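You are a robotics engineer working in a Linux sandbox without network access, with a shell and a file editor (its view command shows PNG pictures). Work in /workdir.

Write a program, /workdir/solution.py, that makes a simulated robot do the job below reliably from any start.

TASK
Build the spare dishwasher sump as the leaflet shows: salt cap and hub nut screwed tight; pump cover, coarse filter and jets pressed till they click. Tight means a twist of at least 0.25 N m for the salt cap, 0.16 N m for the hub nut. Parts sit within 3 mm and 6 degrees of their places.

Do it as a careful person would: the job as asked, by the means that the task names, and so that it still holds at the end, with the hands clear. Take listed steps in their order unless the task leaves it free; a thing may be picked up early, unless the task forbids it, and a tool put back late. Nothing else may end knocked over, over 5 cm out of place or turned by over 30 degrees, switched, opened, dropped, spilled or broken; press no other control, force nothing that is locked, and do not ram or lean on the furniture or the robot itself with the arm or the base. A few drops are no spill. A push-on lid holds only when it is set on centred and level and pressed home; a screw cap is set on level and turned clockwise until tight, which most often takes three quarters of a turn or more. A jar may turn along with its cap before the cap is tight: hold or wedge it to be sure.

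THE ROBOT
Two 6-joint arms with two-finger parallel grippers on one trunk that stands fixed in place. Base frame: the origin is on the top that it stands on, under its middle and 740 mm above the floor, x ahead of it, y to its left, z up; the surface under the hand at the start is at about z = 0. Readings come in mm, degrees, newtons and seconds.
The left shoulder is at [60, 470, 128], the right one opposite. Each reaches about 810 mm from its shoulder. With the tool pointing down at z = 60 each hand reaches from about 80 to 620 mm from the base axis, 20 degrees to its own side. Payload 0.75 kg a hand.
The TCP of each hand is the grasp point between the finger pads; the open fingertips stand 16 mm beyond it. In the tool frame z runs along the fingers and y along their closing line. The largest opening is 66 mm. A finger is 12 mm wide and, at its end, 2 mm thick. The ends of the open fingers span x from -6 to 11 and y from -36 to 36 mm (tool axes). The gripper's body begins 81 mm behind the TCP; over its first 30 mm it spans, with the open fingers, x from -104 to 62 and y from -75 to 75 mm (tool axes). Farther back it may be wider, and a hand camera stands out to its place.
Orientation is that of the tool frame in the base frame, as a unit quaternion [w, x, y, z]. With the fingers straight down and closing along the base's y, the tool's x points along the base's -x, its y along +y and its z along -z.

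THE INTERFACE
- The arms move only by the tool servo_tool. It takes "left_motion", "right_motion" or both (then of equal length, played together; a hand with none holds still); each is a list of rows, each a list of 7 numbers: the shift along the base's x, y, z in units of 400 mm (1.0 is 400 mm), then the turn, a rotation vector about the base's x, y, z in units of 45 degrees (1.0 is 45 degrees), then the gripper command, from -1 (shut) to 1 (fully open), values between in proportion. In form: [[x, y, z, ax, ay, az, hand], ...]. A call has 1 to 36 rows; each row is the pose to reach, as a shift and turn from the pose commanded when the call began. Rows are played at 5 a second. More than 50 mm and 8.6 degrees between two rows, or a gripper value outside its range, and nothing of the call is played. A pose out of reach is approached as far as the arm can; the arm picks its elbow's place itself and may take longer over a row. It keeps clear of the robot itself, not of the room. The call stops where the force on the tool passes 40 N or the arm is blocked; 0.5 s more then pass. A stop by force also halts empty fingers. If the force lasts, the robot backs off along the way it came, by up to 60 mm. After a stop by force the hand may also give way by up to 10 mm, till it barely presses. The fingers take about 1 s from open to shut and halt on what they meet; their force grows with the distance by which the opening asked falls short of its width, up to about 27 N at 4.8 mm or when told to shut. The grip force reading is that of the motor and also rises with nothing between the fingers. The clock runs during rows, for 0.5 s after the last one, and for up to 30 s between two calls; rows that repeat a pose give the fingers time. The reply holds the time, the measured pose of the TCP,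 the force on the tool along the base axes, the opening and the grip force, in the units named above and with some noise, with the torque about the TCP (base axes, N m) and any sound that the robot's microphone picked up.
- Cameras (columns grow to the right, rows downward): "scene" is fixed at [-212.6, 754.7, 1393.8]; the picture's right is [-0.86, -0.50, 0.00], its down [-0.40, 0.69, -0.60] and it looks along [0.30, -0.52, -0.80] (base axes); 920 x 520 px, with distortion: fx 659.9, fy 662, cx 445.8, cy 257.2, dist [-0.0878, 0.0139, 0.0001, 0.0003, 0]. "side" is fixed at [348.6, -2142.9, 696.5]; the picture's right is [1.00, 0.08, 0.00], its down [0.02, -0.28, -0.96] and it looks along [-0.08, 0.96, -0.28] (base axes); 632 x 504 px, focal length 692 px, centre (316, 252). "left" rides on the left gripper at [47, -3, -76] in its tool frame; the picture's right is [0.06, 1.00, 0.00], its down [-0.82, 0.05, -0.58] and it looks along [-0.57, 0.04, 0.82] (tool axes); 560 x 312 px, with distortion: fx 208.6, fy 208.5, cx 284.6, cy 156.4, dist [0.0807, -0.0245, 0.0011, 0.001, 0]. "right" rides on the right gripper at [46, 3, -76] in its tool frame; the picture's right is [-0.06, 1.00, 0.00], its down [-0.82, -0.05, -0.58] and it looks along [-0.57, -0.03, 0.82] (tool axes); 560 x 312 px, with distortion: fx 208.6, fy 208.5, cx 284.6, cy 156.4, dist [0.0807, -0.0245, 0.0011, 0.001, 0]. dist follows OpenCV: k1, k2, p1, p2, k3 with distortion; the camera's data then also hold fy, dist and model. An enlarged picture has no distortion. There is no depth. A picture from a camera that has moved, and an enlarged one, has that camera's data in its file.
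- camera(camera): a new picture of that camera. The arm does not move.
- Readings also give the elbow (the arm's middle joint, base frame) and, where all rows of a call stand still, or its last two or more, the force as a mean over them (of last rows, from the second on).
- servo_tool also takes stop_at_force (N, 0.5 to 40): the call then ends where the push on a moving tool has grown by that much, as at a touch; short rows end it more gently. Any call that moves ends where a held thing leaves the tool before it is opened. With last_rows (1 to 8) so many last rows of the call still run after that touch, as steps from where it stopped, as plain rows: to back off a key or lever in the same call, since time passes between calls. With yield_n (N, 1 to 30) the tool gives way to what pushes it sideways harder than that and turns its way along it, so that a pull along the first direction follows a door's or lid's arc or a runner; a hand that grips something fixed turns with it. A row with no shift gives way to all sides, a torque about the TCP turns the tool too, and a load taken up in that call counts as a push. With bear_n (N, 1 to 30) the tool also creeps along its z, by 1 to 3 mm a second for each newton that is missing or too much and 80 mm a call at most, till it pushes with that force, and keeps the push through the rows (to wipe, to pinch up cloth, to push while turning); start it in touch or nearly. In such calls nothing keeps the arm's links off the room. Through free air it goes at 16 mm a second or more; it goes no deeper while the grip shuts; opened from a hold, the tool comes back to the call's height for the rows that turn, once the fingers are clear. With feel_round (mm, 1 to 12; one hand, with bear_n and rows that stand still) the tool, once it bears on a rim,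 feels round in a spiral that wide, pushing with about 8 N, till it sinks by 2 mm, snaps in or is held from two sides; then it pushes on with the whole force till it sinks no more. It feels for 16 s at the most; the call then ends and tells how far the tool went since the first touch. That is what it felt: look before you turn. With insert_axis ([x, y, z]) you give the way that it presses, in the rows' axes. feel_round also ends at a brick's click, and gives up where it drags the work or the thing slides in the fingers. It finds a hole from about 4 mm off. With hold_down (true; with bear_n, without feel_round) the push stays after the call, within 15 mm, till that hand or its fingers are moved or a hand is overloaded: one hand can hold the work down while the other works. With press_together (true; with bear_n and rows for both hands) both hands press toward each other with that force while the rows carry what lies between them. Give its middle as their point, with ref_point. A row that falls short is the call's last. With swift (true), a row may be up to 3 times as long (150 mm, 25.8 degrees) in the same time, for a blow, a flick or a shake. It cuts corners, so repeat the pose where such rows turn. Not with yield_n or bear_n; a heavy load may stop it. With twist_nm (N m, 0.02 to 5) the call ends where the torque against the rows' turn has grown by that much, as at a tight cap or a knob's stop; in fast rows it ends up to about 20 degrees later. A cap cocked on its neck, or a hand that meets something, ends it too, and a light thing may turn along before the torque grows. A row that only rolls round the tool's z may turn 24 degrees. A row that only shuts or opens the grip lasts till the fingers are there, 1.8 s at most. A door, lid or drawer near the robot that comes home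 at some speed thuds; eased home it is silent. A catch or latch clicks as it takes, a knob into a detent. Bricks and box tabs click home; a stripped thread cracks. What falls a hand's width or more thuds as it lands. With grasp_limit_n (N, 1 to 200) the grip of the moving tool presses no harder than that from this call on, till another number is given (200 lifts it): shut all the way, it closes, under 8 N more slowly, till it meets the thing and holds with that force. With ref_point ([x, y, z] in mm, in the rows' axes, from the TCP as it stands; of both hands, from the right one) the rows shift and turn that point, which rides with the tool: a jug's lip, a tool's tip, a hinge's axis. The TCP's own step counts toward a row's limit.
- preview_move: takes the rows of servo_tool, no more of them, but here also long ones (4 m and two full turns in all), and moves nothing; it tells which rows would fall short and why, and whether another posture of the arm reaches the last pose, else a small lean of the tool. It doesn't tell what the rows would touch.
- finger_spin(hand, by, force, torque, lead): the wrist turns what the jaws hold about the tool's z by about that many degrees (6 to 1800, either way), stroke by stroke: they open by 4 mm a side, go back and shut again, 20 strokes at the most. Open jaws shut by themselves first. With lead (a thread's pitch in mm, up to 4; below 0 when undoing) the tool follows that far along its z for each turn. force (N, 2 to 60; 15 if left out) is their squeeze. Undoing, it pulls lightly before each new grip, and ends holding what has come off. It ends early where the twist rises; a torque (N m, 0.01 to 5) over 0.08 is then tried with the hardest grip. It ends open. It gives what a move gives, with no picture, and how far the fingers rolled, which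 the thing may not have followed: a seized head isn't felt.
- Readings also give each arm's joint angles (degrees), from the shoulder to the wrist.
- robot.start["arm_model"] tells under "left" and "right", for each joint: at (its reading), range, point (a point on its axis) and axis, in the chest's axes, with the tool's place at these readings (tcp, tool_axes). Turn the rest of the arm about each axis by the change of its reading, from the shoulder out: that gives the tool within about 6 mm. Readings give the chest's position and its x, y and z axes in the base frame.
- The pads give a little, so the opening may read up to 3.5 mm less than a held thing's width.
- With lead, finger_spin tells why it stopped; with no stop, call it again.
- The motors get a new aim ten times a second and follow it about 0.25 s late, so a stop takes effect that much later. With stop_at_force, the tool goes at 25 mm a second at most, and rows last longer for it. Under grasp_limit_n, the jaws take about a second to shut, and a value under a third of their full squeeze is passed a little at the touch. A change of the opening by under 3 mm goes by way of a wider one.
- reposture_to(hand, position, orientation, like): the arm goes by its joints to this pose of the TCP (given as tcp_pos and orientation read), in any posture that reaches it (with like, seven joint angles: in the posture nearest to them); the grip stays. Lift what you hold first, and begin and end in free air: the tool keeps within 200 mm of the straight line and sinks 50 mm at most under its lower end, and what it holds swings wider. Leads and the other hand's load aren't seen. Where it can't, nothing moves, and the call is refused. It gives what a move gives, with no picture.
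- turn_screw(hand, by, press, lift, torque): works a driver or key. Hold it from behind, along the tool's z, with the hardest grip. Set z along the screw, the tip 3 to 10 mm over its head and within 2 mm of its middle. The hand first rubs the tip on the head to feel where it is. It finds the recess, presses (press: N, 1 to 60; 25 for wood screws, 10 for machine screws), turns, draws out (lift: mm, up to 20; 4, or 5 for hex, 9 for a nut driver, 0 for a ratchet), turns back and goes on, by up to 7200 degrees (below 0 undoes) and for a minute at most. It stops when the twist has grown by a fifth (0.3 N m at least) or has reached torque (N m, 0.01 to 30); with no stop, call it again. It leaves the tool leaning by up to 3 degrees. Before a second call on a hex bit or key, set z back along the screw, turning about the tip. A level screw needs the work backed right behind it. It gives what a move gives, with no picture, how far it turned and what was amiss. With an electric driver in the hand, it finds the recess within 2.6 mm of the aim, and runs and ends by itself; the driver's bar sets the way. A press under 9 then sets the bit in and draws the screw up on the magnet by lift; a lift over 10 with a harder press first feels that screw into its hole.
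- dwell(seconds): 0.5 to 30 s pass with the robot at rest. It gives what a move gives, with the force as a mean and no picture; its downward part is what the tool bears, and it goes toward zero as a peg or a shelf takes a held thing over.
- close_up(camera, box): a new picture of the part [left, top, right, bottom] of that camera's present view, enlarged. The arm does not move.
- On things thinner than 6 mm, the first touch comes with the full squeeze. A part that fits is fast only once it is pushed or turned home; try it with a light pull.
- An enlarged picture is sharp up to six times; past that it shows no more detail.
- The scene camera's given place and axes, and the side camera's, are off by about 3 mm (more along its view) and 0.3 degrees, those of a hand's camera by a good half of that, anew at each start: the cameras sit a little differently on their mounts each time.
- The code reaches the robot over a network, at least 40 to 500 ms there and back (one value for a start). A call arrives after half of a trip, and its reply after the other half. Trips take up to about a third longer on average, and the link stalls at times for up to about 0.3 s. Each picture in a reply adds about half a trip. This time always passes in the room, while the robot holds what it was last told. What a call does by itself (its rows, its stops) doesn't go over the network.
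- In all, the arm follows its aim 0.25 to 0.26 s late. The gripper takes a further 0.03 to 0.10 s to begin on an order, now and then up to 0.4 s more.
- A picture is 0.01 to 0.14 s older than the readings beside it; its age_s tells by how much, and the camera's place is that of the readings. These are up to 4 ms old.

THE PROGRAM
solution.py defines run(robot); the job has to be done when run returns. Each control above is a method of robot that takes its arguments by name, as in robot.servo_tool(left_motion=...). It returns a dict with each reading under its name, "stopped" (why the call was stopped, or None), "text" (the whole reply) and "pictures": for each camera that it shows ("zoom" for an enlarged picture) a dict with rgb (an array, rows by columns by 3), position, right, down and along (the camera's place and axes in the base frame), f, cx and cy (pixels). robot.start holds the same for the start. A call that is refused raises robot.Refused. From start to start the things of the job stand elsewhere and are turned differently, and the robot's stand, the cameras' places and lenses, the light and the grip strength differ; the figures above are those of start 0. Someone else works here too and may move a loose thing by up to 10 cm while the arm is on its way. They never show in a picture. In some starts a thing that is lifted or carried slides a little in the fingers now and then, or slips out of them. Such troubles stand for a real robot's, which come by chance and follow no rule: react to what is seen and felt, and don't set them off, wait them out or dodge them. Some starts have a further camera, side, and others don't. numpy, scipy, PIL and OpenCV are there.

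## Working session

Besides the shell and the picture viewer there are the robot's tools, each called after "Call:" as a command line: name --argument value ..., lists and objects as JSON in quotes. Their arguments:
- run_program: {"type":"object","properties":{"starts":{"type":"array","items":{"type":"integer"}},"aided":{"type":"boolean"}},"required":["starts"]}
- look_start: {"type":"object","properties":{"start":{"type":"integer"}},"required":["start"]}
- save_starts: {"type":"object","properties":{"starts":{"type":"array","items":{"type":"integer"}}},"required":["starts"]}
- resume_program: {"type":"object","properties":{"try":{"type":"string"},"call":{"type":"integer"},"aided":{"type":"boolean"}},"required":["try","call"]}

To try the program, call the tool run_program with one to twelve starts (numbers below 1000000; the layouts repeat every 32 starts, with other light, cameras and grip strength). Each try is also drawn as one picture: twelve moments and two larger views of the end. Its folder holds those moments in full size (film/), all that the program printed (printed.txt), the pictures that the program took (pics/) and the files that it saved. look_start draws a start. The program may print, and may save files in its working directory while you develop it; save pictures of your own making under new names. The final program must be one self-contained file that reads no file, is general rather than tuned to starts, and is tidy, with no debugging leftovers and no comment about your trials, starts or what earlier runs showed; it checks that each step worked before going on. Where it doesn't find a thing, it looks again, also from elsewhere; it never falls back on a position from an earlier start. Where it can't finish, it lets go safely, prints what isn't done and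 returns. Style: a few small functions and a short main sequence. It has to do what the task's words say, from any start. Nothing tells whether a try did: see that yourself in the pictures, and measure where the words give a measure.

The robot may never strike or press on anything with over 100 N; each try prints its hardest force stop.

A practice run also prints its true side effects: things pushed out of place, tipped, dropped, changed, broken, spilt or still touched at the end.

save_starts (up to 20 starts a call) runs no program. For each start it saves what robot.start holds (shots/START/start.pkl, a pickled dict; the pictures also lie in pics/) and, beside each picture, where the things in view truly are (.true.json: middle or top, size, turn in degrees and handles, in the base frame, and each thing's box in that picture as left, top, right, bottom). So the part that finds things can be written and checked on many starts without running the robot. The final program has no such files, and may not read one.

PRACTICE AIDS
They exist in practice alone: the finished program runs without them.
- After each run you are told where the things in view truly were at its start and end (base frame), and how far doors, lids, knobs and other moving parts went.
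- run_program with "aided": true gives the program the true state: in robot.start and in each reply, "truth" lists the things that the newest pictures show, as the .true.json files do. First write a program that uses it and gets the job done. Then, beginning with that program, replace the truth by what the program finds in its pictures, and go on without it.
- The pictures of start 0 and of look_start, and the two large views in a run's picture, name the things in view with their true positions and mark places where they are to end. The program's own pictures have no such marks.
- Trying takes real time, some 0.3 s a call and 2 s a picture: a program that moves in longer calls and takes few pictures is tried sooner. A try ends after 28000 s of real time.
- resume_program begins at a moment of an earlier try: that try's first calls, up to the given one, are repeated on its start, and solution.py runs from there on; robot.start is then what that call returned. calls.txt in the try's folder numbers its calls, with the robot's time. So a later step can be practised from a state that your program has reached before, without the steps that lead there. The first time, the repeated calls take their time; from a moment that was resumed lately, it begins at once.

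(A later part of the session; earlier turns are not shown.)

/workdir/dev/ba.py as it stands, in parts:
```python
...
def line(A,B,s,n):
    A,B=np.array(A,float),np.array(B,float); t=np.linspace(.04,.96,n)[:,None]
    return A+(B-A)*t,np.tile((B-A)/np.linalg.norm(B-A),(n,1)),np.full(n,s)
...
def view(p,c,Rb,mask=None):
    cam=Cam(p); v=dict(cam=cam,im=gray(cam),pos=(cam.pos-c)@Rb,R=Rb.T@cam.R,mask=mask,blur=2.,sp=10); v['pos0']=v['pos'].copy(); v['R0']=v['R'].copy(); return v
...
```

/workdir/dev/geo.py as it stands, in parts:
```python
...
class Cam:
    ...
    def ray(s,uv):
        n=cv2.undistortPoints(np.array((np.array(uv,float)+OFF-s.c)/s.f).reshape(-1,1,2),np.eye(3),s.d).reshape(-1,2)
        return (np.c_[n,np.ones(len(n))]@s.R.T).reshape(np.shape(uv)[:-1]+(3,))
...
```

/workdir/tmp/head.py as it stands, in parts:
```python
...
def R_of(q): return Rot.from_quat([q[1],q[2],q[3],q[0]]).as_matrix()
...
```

View /workdir/tmp/a.png

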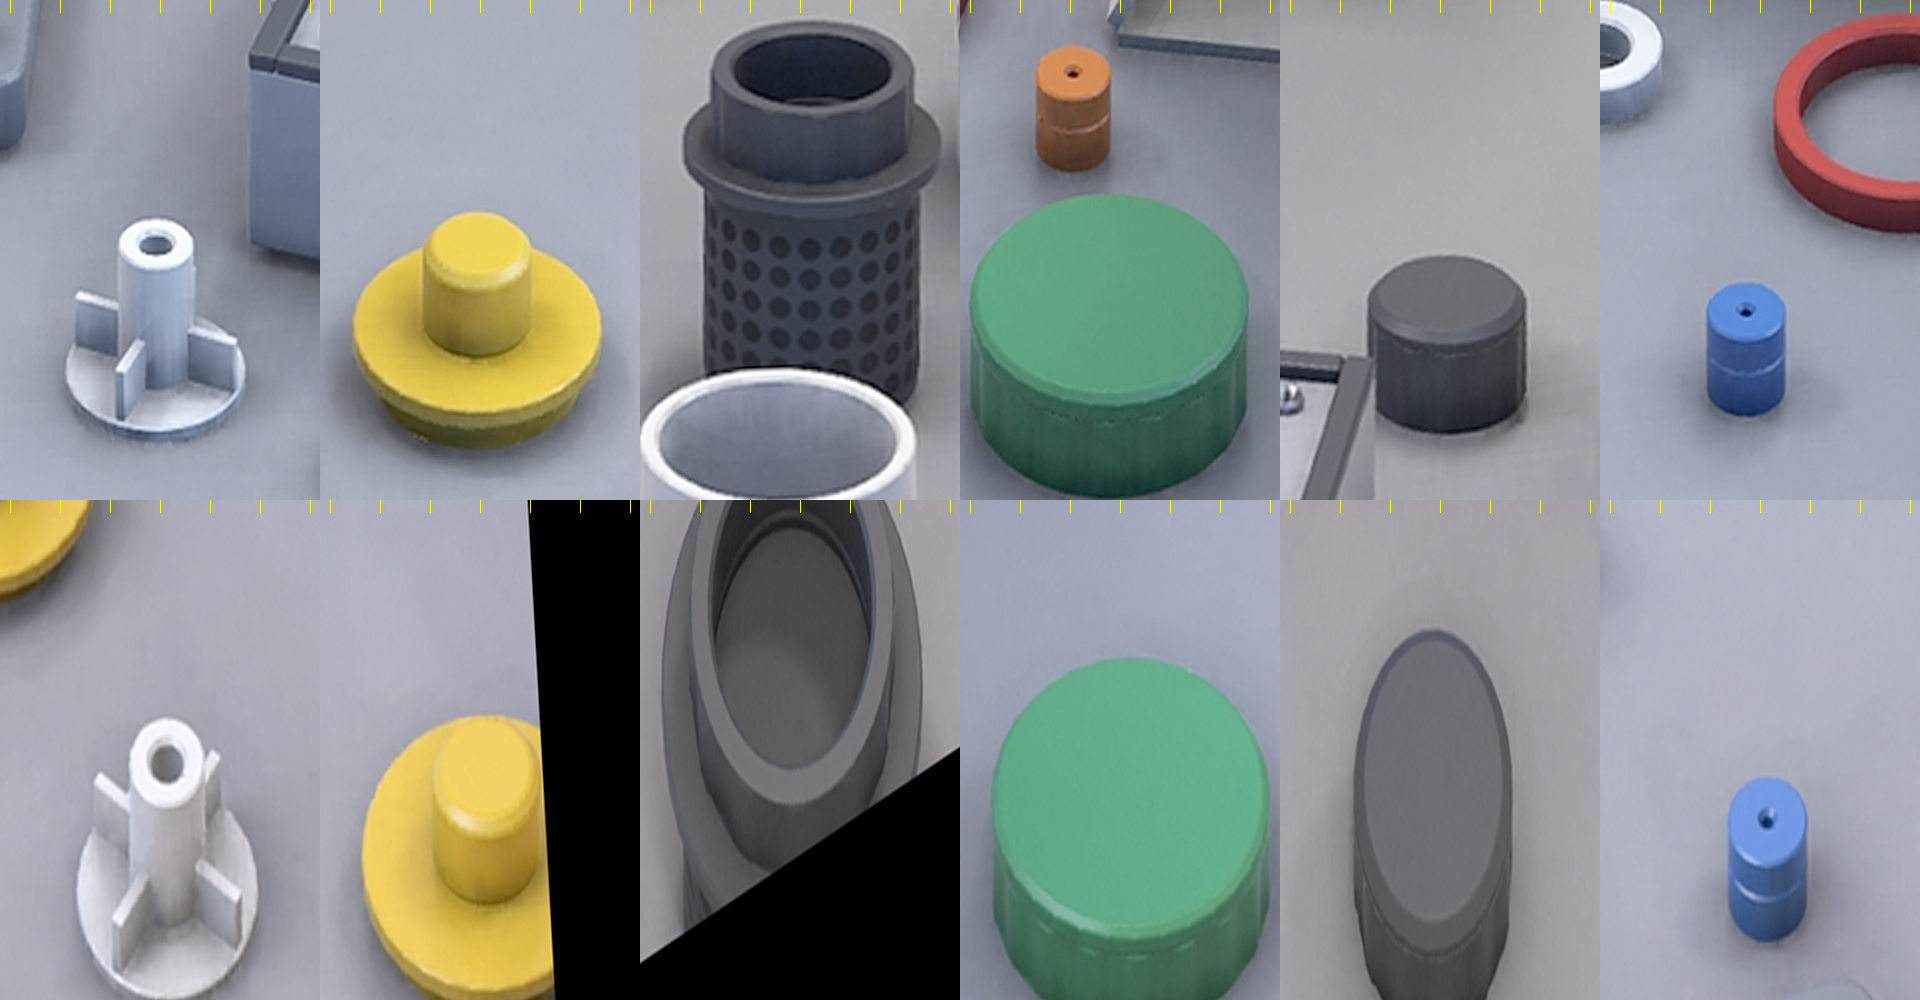

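```bash
cd /workdir; cat > tmp/f1.py <<'E'
import sys,json; sys.path.insert(0,'dev')
from ba import *; from kin import *
from collections import defaultdict
D=defaultdict(list)
for s in range(32):
    for c in('left','scene','side'):
        for t in json.load(open(f'shots/{s}/pics/000_{c}.true.json'))['things']: D[t['name']].append(t['centre']+t['size'])
for k,v in D.items():
    v=np.array(v)
    if v[:,1].mean()>240 or len(v)<20: print(k,len(v),v.min(0),v.max(0))
# finger edges: fit shared geometry, per-picture mount shift
def toolview(p,r,side):
    R=R_of(r[side+'_orientation']); v=view(p,np.array(r[side+'_tcp_pos']),R); v['gap']=r[side+'_finger_gap']; return v
G=dict(z=16,xn=5,xf=-5,sf=.38,sn=.38,ty=.42,t0=2,dy=0,lean=0)
def fing(g,gap):
    g=type('G',(),g);E=[]
    for k in(1,-1):
        y=k*(gap/2+g.dy)
        E+=[line([g.xn,y,g.z],[g.xf,y,g.z],k,10),line([g.xf,y,g.z],[g.xf-g.sf*45,y+k*g.lean*45,g.z-45],k,30),line([g.xn+g.sn*45,y+k*(g.t0+g.ty*45),g.z-45],[g.xn,y+k*g.t0,g.z],k,30)]
    return [np.concatenate(a) for a in zip(*E)]
S,L=pickle.load(open('runs/010_start12/log.pkl','rb'))
V=[toolview(L[i]['pic'],L[i]['r'],'right') for i in (5,6,7,8,9,10)]
for v,(a,b) in zip(V[1::2],(((108,91),(461,70)),((168,87),(399,73)),((239,84),(329,77)))):
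    for a,b in[(a,b)]:
        d=[v['cam'].ray(np.array(p,float))@R_of(L[5]['r']['right_orientation']) for p in(a,b)]
        t=least_squares(lambda t:d[1]*t[1]-d[0]*t[0]-[0,v['gap'],0],[100,100]).x; print('near tip',v['pos']+d[0]*t[0],v['pos']+d[1]*t[1])
v=V[1]; d=[v['cam'].ray(np.array(p,float))@R_of(L[5]['r']['right_orientation']) for p in((121,135),(454,115),(66,311),(530,311),(0,150),(559,112))]
t=least_squares(lambda t:d[1]*t[1]-d[0]*t[0]-[0,v['gap'],0],[100,100]).x; y0=(v['pos']+d[0]*t[0])[1];print('far tip',v['pos']+d[0]*t[0],v['pos']+d[1]*t[1])
print('far edge',[v['pos']+dd*(y-v['pos'][1])/dd[1] for dd,y in((d[2],y0),(d[3],y0+v['gap']))],v['pos'])
E
python3 tmp/f1.py
```

```text
near tip [  7.54 -31.27  15.74] [ 7.66 34.43 15.79]
near tip [  7.94 -19.68  15.15] [ 8.05 23.02 15.2 ]
near tip [ 8.06 -6.36 15.65] [ 8.35 10.34 15.77]
far tip [ -2.06 -31.17  16.18] [-1.74 34.53 16.35]
far edge [array([ -9.58, -31.17, -23.45]), array([-10.57,  34.53, -26.21])] [ 46.     3.25 -76.4 ]
```

```bash
cd /workdir; ls; ls dev tmp runs | head -120; cat dev/geo.py; cat dev/kin.py
```

```text
dev
pics
runs
shots
solution.py
start0
tmp
dev:
ba.py
geo.py
kin.py
plot.py

runs:
003_start27
004_start27
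005_start27
006_start11
006_start12
006_start19
006_start24
006_start30
007_start1
007_start12
007_start2
008_start1
008_start12
009_start12
010_start12

tmp:
V.pkl
V2.pkl
a.png
b.png
cams.pkl
exp1.py
f1.py
g1.py
g2.py
g3.py
head.py
k1.py
k2.py
k3.py
lay.py
m0.png
m1.png
m2.png
m3.png
o1.py
o2.py
p1.py
import numpy as np, cv2, pickle
from scipy.spatial.transform import Rotation as Rot
from scipy.ndimage import map_coordinates, gaussian_filter
from scipy.optimize import least_squares
class Cam:
    def __init__(s,p):
        s.pos=np.array(p['position'],float); R=np.array([p['right'],p['down'],p['along']],float).T
        u,_,vt=np.linalg.svd(R); s.R=u@vt
        s.f=np.array([p['f'],p.get('fy',p['f'])]); s.c=np.array([p['cx'],p['cy']]); s.d=np.array(p.get('dist',[0]*5),float); s.rgb=p['rgb']
        s.im=cv2.GaussianBlur(p['rgb'].astype(np.float32),(0,0),0.7)
    def proj(s,X,pos=None,R=None):
        q=(np.asarray(X,float)-(s.pos if pos is None else pos))@(s.R if R is None else R)
        z=np.maximum(q[...,2],1e-3); x,y=q[...,0]/z,q[...,1]/z; r=np.minimum(x*x+y*y,3); k=1+s.d[0]*r+s.d[1]*r*r
        return np.stack([x*k+2*s.d[2]*x*y+s.d[3]*(r+2*x*x),y*k+s.d[2]*(r+2*y*y)+2*s.d[3]*x*y],-1)*s.f+s.c-OFF
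    def ray(s,uv):
        n=cv2.undistortPoints(np.array((np.array(uv,float)+OFF-s.c)/s.f).reshape(-1,1,2),np.eye(3),s.d).reshape(-1,2)
        return (np.c_[n,np.ones(len(n))]@s.R.T).reshape(np.shape(uv)[:-1]+(3,))
    def at(s,uv,z):
        d=s.ray(uv); return s.pos+d*((z-s.pos[2])/d[...,2])[...,None]
OFF=0.5
def Rz(a): return Rot.from_euler('z',a,degrees=True).as_matrix()
def ortho(cam,c,yaw,z,w,h,k):
    u,v=np.meshgrid((np.arange(int(w*k))-w*k/2)/k,(np.arange(int(h*k))-h*k/2)/k)
    X=np.stack([-v,-u,0*u+z],-1)@Rz(yaw).T+[c[0],c[1],0]
    p=cam.proj(X).astype(np.float32)
    return cv2.remap(cam.rgb,p[...,0],p[...,1],cv2.INTER_CUBIC)
import numpy as np
from scipy.spatial.transform import Rotation as Rot
np.set_printoptions(suppress=True,linewidth=200,precision=2)
def R_of(q): return Rot.from_quat([q[1],q[2],q[3],q[0]]).as_matrix()
J6=[0,1,3,4,5,6]
def fk(M,q):
    R=np.eye(3);t=np.zeros(3);ax=[];pt=[]
    for j,qq in zip(J6,q):
        a=np.array(M['axis'][j]);a/=np.linalg.norm(a);p=np.array(M['point'][j]); ax.append(R@a);pt.append(R@p+t+[0,0,128])
        Q=Rot.from_rotvec(a*(qq-M['at'][j]),degrees=True).as_matrix(); t=t+R@(p-Q@p); R=R@Q
    p=R@M['tcp']+t+[0,0,128]; ax=np.array(ax)
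    return p,R@np.array(M['tool_axes']).T,np.r_[np.cross(ax,p-pt).T*np.pi/180,ax.T]
def ik(M,p,R,q):
    q=np.array(q,float)
    for _ in range(8):
        a,B,J=fk(M,q); q+=np.linalg.solve(J,np.r_[p-a,Rot.from_matrix(R@B.T).as_rotvec(degrees=True)])
    return q
```

```bash
cd /workdir; cat dev/ba.py; cat tmp/head.py; cat solution.py; cat tmp/f1.py
```

```text
import sys; sys.path.insert(0,'dev')
from geo import *
G0=dict(zd=40,a=85,b=145,ai=80,bi=140,zr=42,px=-46,py=-75,pr=22,fx=-21,fy=87,fr=28,nx=45,ny=-95,nr=23,nri=18,nz=61,br=15,bz=80,sr=7,sz=118,tr=4.5,pinz=28,pinr=2,lx0=41,lx1=71,ly0=60,ly1=120)
def line(A,B,s,n):
    A,B=np.array(A,float),np.array(B,float); t=np.linspace(.04,.96,n)[:,None]
    return A+(B-A)*t,np.tile((B-A)/np.linalg.norm(B-A),(n,1)),np.full(n,s)
def circ(x,y,z,r,s,n=40):
    t=np.arange(n)*2*np.pi/n
    return np.c_[x+r*np.cos(t),y+r*np.sin(t),np.full(n,z)],np.c_[-np.sin(t),np.cos(t),0*t],np.full(n,s)
def rect(x0,x1,y0,y1,z,s,n):
    c=[(x1,y0,z),(x1,y1,z),(x0,y1,z),(x0,y0,z)]
    return [line(c[i],c[(i+1)%4],s,n) for i in range(4)]
def sil(x,y,z0,z1,r,eye,s,n=8):
    d=np.array([x,y])-eye[:2]; D=np.linalg.norm(d); a=np.arctan2(d[1],d[0]); b=np.arccos(-min(r/D,1))
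    p=[np.array([x+r*np.cos(a+k*b),y+r*np.sin(a+k*b)]) for k in(1,-1)]
    return [line([*p[0],z1],[*p[0],z0],s,n),line([*p[1],z0],[*p[1],z1],s,n)]
def hidden(P,eye,cyls):
    h=np.zeros(len(P),bool); d=eye-P
    for x,y,z0,z1,r in cyls:
        t0=np.clip((z0-P[:,2])/d[:,2],0,1); t1=np.clip((z1-P[:,2])/d[:,2],0,1)
        o=P[:,:2]-[x,y]; t=np.clip(-(o*d[:,:2]).sum(1)/(d[:,:2]**2).sum(1),t0,t1)
        h|=(t1>t0+1e-4)&(np.linalg.norm(o+t[:,None]*d[:,:2],axis=1)<r-.2)
    return h
def base(g,eye):
    g=type('G',(),g)
    # sign +1: darker on the left of the direction of travel (inside of a ccw loop)
    E=rect(-g.a,g.a,-g.b,g.b,g.zr,1,30)
    far=[eye[0]<g.ai,eye[1]<g.bi,eye[0]>-g.ai,eye[1]>-g.bi]
    lo,hi=rect(-g.ai,g.ai,-g.bi,g.bi,g.zd,-1,30),rect(-g.ai,g.ai,-g.bi,g.bi,g.zr,-1,30)
    E=[e for e,f in zip(E,far) if f]+[l if f else h for l,h,f in zip(lo,hi,far)]
    E+=[circ(g.px,g.py,g.zd,g.pr,1),circ(g.fx,g.fy,g.zd,g.fr,1)]
    for x,y,z0,z1,r in((g.nx,g.ny,g.zd,g.nz,g.nr),(0,0,g.zd,g.bz,g.br)):
        E+=sil(x,y,z0,z1,r,eye,1)
        for z,k in((z0,1),(z1,-1)):
            P,T,S=circ(x,y,z,r,1); m=k*((eye[:2]-P[:,:2])*(P[:,:2]-[x,y])).sum(1)>0
            E.append((P,T,S*m))
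    E+=rect(g.lx0,g.lx1,g.ly0,g.ly1,g.zd,-1,10)
    P,T,S=[np.concatenate(a) for a in zip(*E)]
    return P,T,S,[(g.nx,g.ny,g.zd,g.nz,g.nr),(0,0,g.zd,g.bz,g.br),(0,0,g.bz,132,g.sr+1.5)]
def gray(cam): return cam.im.mean(2)/100
def normals(cam,P,T,pos,R):
    uv=cam.proj(P,pos,R); t=cam.proj(P+T*.1,pos,R)-uv; t/=np.linalg.norm(t,axis=1)[:,None]+1e-12
    return uv,np.c_[-t[:,1],t[:,0]]
def search(im,uv,n,S,reach,mask=None):
    k=np.arange(-reach-1,reach+1.01,.5); q=uv[:,None]+n[:,None]*k[None,:,None]
    pr=map_coordinates(im,[q[...,1],q[...,0]],order=1,mode='nearest')
    g=(pr[:,2:]-pr[:,:-2])*S[:,None]; k=k[1:-1]
    gw=g*np.exp(-.5*(k/reach)**2)
    i=np.clip(gw.argmax(1),1,len(k)-2); j=np.arange(len(i)); a,b,c=g[j,i-1],g[j,i],g[j,i+1]
    off=k[i]+.5*np.clip(.5*(a-c)/(a-2*b+c-1e-9),-1,1)
    H,W=im.shape; ok=(b>.015)&(b>=a)&(b>=c)&(uv[:,0]>3)&(uv[:,0]<W-4)&(uv[:,1]>3)&(uv[:,1]<H-4)
    if mask is not None: ok&=~mask[np.clip(uv[:,1],0,H-1).astype(int),np.clip(uv[:,0],0,W-1).astype(int)]
    return uv+n*off[:,None],ok
def pose(v,x): return v['pos']+x[:3],Rot.from_rotvec(x[3:],degrees=True).as_matrix()@v['R']
def coarse(v,g,rng):
    cam=v['cam'];P,T,S,cy=base(g,v['pos']); m=(S!=0)&~hidden(P,v['pos'],cy);P,T,S=P[m],T[m],S[m]
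    im=cv2.GaussianBlur(v['im'],(0,0),v['blur']); gy,gx=np.gradient(im); n=np.hypot(gx,gy)+.02/v['blur']; gx/=n;gy/=n
    if v['mask'] is not None: gx[v['mask']]=0;gy[v['mask']]=0
    def sc(x):
        uv,n=normals(cam,P,T,*pose(v,x)); return (S*(map_coordinates(gx,uv.T[::-1],order=0)*n[:,0]+map_coordinates(gy,uv.T[::-1],order=0)*n[:,1])).sum()
    r=np.random.default_rng(0); X=r.normal(size=(500,6))*rng
    for it in range(5):
        s=np.array([sc(x) for x in X]); B=X[np.argsort(-s)[:15]]; X=np.r_[B,B[r.integers(0,15,200)]+r.normal(size=(200,6))*rng*.35*.7**it]
    v['pos'],v['R']=pose(v,B[0])
def match(v,g,reach):
    P,T,S,cy=base(g,v['pos']); uv,n=normals(v['cam'],P,T,v['pos'],v['R'])
    q,ok=search(v['im'],uv,n,S,reach,v['mask']); ok&=(S!=0)&~hidden(P,v['pos'],cy)&(((P-v['pos'])@v['R'])[:,2]>20)
    v.update(q=q,n=n,ok=ok,eye=v['pos'].copy())
def resid(v,P,x): return ((v['cam'].proj(P[v['ok']],*pose(v,x))-v['q'][v['ok']])*v['n'][v['ok']]).sum(1)
def refine(v,g,reaches):
    for reach in reaches:
        match(v,g,reach); P=base(g,v['eye'])[0]
        r=least_squares(lambda x:np.r_[resid(v,P,x),(pose(v,x)[0]-v['pos0'])/v['sp']],np.zeros(6),loss='cauchy',f_scale=reach/5)
        v['pos'],v['R']=pose(v,r.x); v['rms']=np.median(abs(r.fun))
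def draw(v,g,k=1):
    im=cv2.resize(v['cam'].rgb[...,::-1],None,fx=k,fy=k,interpolation=cv2.INTER_CUBIC); P=base(g,v['eye'])[0]; uv=(v['cam'].proj(P,v['pos'],v['R'])+.5)*k
    for p,o in zip(uv,v['ok']): cv2.circle(im,tuple(np.clip(p*16,-1e5,1e5).astype(int).tolist()),16,(0,255,0) if o else (0,0,255),-1,cv2.LINE_AA,4)
    return im
import json
def truth(s): 
    T=json.load(open(f'shots/{s%32}/pics/000_scene.true.json'))['things']; Rb=Rz(T[0]['yaw']+90); return np.array(T[0]['centre'])*[1,1,0]+Rb@[1,0,0],Rb
def view(p,c,Rb,mask=None):
    cam=Cam(p); v=dict(cam=cam,im=gray(cam),pos=(cam.pos-c)@Rb,R=Rb.T@cam.R,mask=mask,blur=2.,sp=10); v['pos0']=v['pos'].copy(); v['R0']=v['R'].copy(); return v
def fmask(pics):
    a=np.percentile([p['rgb'].mean(2) for p in pics],90,axis=0); m=(a<75).astype(np.uint8); m[:95]=0
    return cv2.dilate(cv2.morphologyEx(m,cv2.MORPH_CLOSE,np.ones((9,9))),np.ones((7,7)))>0
import numpy as np, cv2, pickle
from scipy.spatial.transform import Rotation as Rot
def R_of(q): return Rot.from_quat([q[1],q[2],q[3],q[0]]).as_matrix()
def down(yaw): return Rot.from_euler('z',yaw,degrees=True).as_matrix()@np.diag([-1.,1,-1])
class Arm:
    def __init__(s,robot,side):
        s.robot,s.side=robot,side; s.r=robot.start
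        s.p=np.array(s.r[side+'_tcp_pos']); s.R=R_of(s.r[side+'_orientation']); s.g=1
    def go(s,p,R,g=None,step=35,hold=1):
        if g is not None: s.g=g
        d=np.array(p,float)-s.p; w=Rot.from_matrix(R@s.R.T).as_rotvec(degrees=True)
        n=int(max(1,np.ceil(np.linalg.norm(d)/step),np.ceil(np.linalg.norm(w)/7)))
        rows=[list(d*k/n/400)+list(w*k/n/45)+[s.g] for k in list(range(1,n+1))+[n]*hold]
        s.r=s.robot.servo_tool(**{s.side+'_motion':rows}); s.p=np.array(p,float); s.R=R
        if s.r['stopped']: print(s.r['text'][:300])
import numpy as np, cv2, pickle
from scipy.spatial.transform import Rotation as Rot
def R_of(q): return Rot.from_quat([q[1],q[2],q[3],q[0]]).as_matrix()
def down(yaw): return Rot.from_euler('z',yaw,degrees=True).as_matrix()@np.diag([-1.,1,-1])
class Arm:
    def __init__(s,robot,side):
        s.robot,s.side=robot,side; s.r=robot.start
        s.p=np.array(s.r[side+'_tcp_pos']); s.R=R_of(s.r[side+'_orientation']); s.g=1
    def go(s,p,R,g=None,step=35,hold=1):
        if g is not None: s.g=g
        d=np.array(p,float)-s.p; w=Rot.from_matrix(R@s.R.T).as_rotvec(degrees=True)
        n=int(max(1,np.ceil(np.linalg.norm(d)/step),np.ceil(np.linalg.norm(w)/7)))
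        rows=[list(d*k/n/400)+list(w*k/n/45)+[s.g] for k in list(range(1,n+1))+[n]*hold]
        s.r=s.robot.servo_tool(**{s.side+'_motion':rows}); s.p=np.array(p,float); s.R=R
        if s.r['stopped']: print(s.r['text'][:300])
def proj(p,X):
    d=np.array(X)-p['position']; x,y,z=d@p['right'],d@p['down'],d@p['along']; x/=z;y/=z
    return p['cx']+p['f']*x,p['cy']+p.get('fy',p['f'])*y
def run(robot):
    s=robot.start; log=[]
    a=Arm(robot,'right'); a.R=down(0)
    def rec(tag,pic): log.append(dict(tag=tag,pic=pic,r={k:v for k,v in a.r.items() if k not in('text','pictures')}))
    def zoom(cam,u,v,z):
        H,W=s['pictures'][cam]['rgb'].shape[:2]
        return robot.close_up(camera=cam,box=[u-W/2/z,v-H/2/z,u+W/2/z,v+H/2/z])['pictures']['zoom']
    for y,g in((0,1),(90,1),(90,-.5),(45,-.5)):
        a.go([380,-400,150],down(y),g,hold=5); rec('side',zoom('side',*proj(s['pictures']['side'],[380,-400,225]),6))
    rec('scene',zoom('scene',*proj(s['pictures']['scene'],[380,-400,225]),4))
    for g in (1,.3,-.5,-1):
        a.go([250,-200,120],down(-20),g,hold=5); rec('hand',robot.camera(camera='right')['pictures']['right']); rec('zoom',zoom('right',285,140,2.5))
    pickle.dump((s,log),open('log.pkl','wb'))
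import sys,json; sys.path.insert(0,'dev')
from ba import *; from kin import *
from collections import defaultdict
D=defaultdict(list)
for s in range(32):
    for c in('left','scene','side'):
        for t in json.load(open(f'shots/{s}/pics/000_{c}.true.json'))['things']: D[t['name']].append(t['centre']+t['size'])
for k,v in D.items():
    v=np.array(v)
    if v[:,1].mean()>240 or len(v)<20: print(k,len(v),v.min(0),v.max(0))
# finger edges: fit shared geometry, per-picture mount shift
def toolview(p,r,side):
    R=R_of(r[side+'_orientation']); v=view(p,np.array(r[side+'_tcp_pos']),R); v['gap']=r[side+'_finger_gap']; return v
G=dict(z=16,xn=5,xf=-5,sf=.38,sn=.38,ty=.42,t0=2,dy=0,lean=0)
def fing(g,gap):
    g=type('G',(),g);E=[]
    for k in(1,-1):
        y=k*(gap/2+g.dy)
        E+=[line([g.xn,y,g.z],[g.xf,y,g.z],k,10),line([g.xf,y,g.z],[g.xf-g.sf*45,y+k*g.lean*45,g.z-45],k,30),line([g.xn+g.sn*45,y+k*(g.t0+g.ty*45),g.z-45],[g.xn,y+k*g.t0,g.z],k,30)]
    return [np.concatenate(a) for a in zip(*E)]
S,L=pickle.load(open('runs/010_start12/log.pkl','rb'))
V=[toolview(L[i]['pic'],L[i]['r'],'right') for i in (5,6,7,8,9,10)]
for v,(a,b) in zip(V[1::2],(((108,91),(461,70)),((168,87),(399,73)),((239,84),(329,77)))):
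    for a,b in[(a,b)]:
        d=[v['cam'].ray(np.array(p,float))@R_of(L[5]['r']['right_orientation']) for p in(a,b)]
        t=least_squares(lambda t:d[1]*t[1]-d[0]*t[0]-[0,v['gap'],0],[100,100]).x; print('near tip',v['pos']+d[0]*t[0],v['pos']+d[1]*t[1])
v=V[1]; d=[v['cam'].ray(np.array(p,float))@R_of(L[5]['r']['right_orientation']) for p in((121,135),(454,115),(66,311),(530,311),(0,150),(559,112))]
t=least_squares(lambda t:d[1]*t[1]-d[0]*t[0]-[0,v['gap'],0],[100,100]).x; y0=(v['pos']+d[0]*t[0])[1];print('far tip',v['pos']+d[0]*t[0],v['pos']+d[1]*t[1])
print('far edge',[v['pos']+dd*(y-v['pos'][1])/dd[1] for dd,y in((d[2],y0),(d[3],y0+v['gap']))],v['pos'])
```

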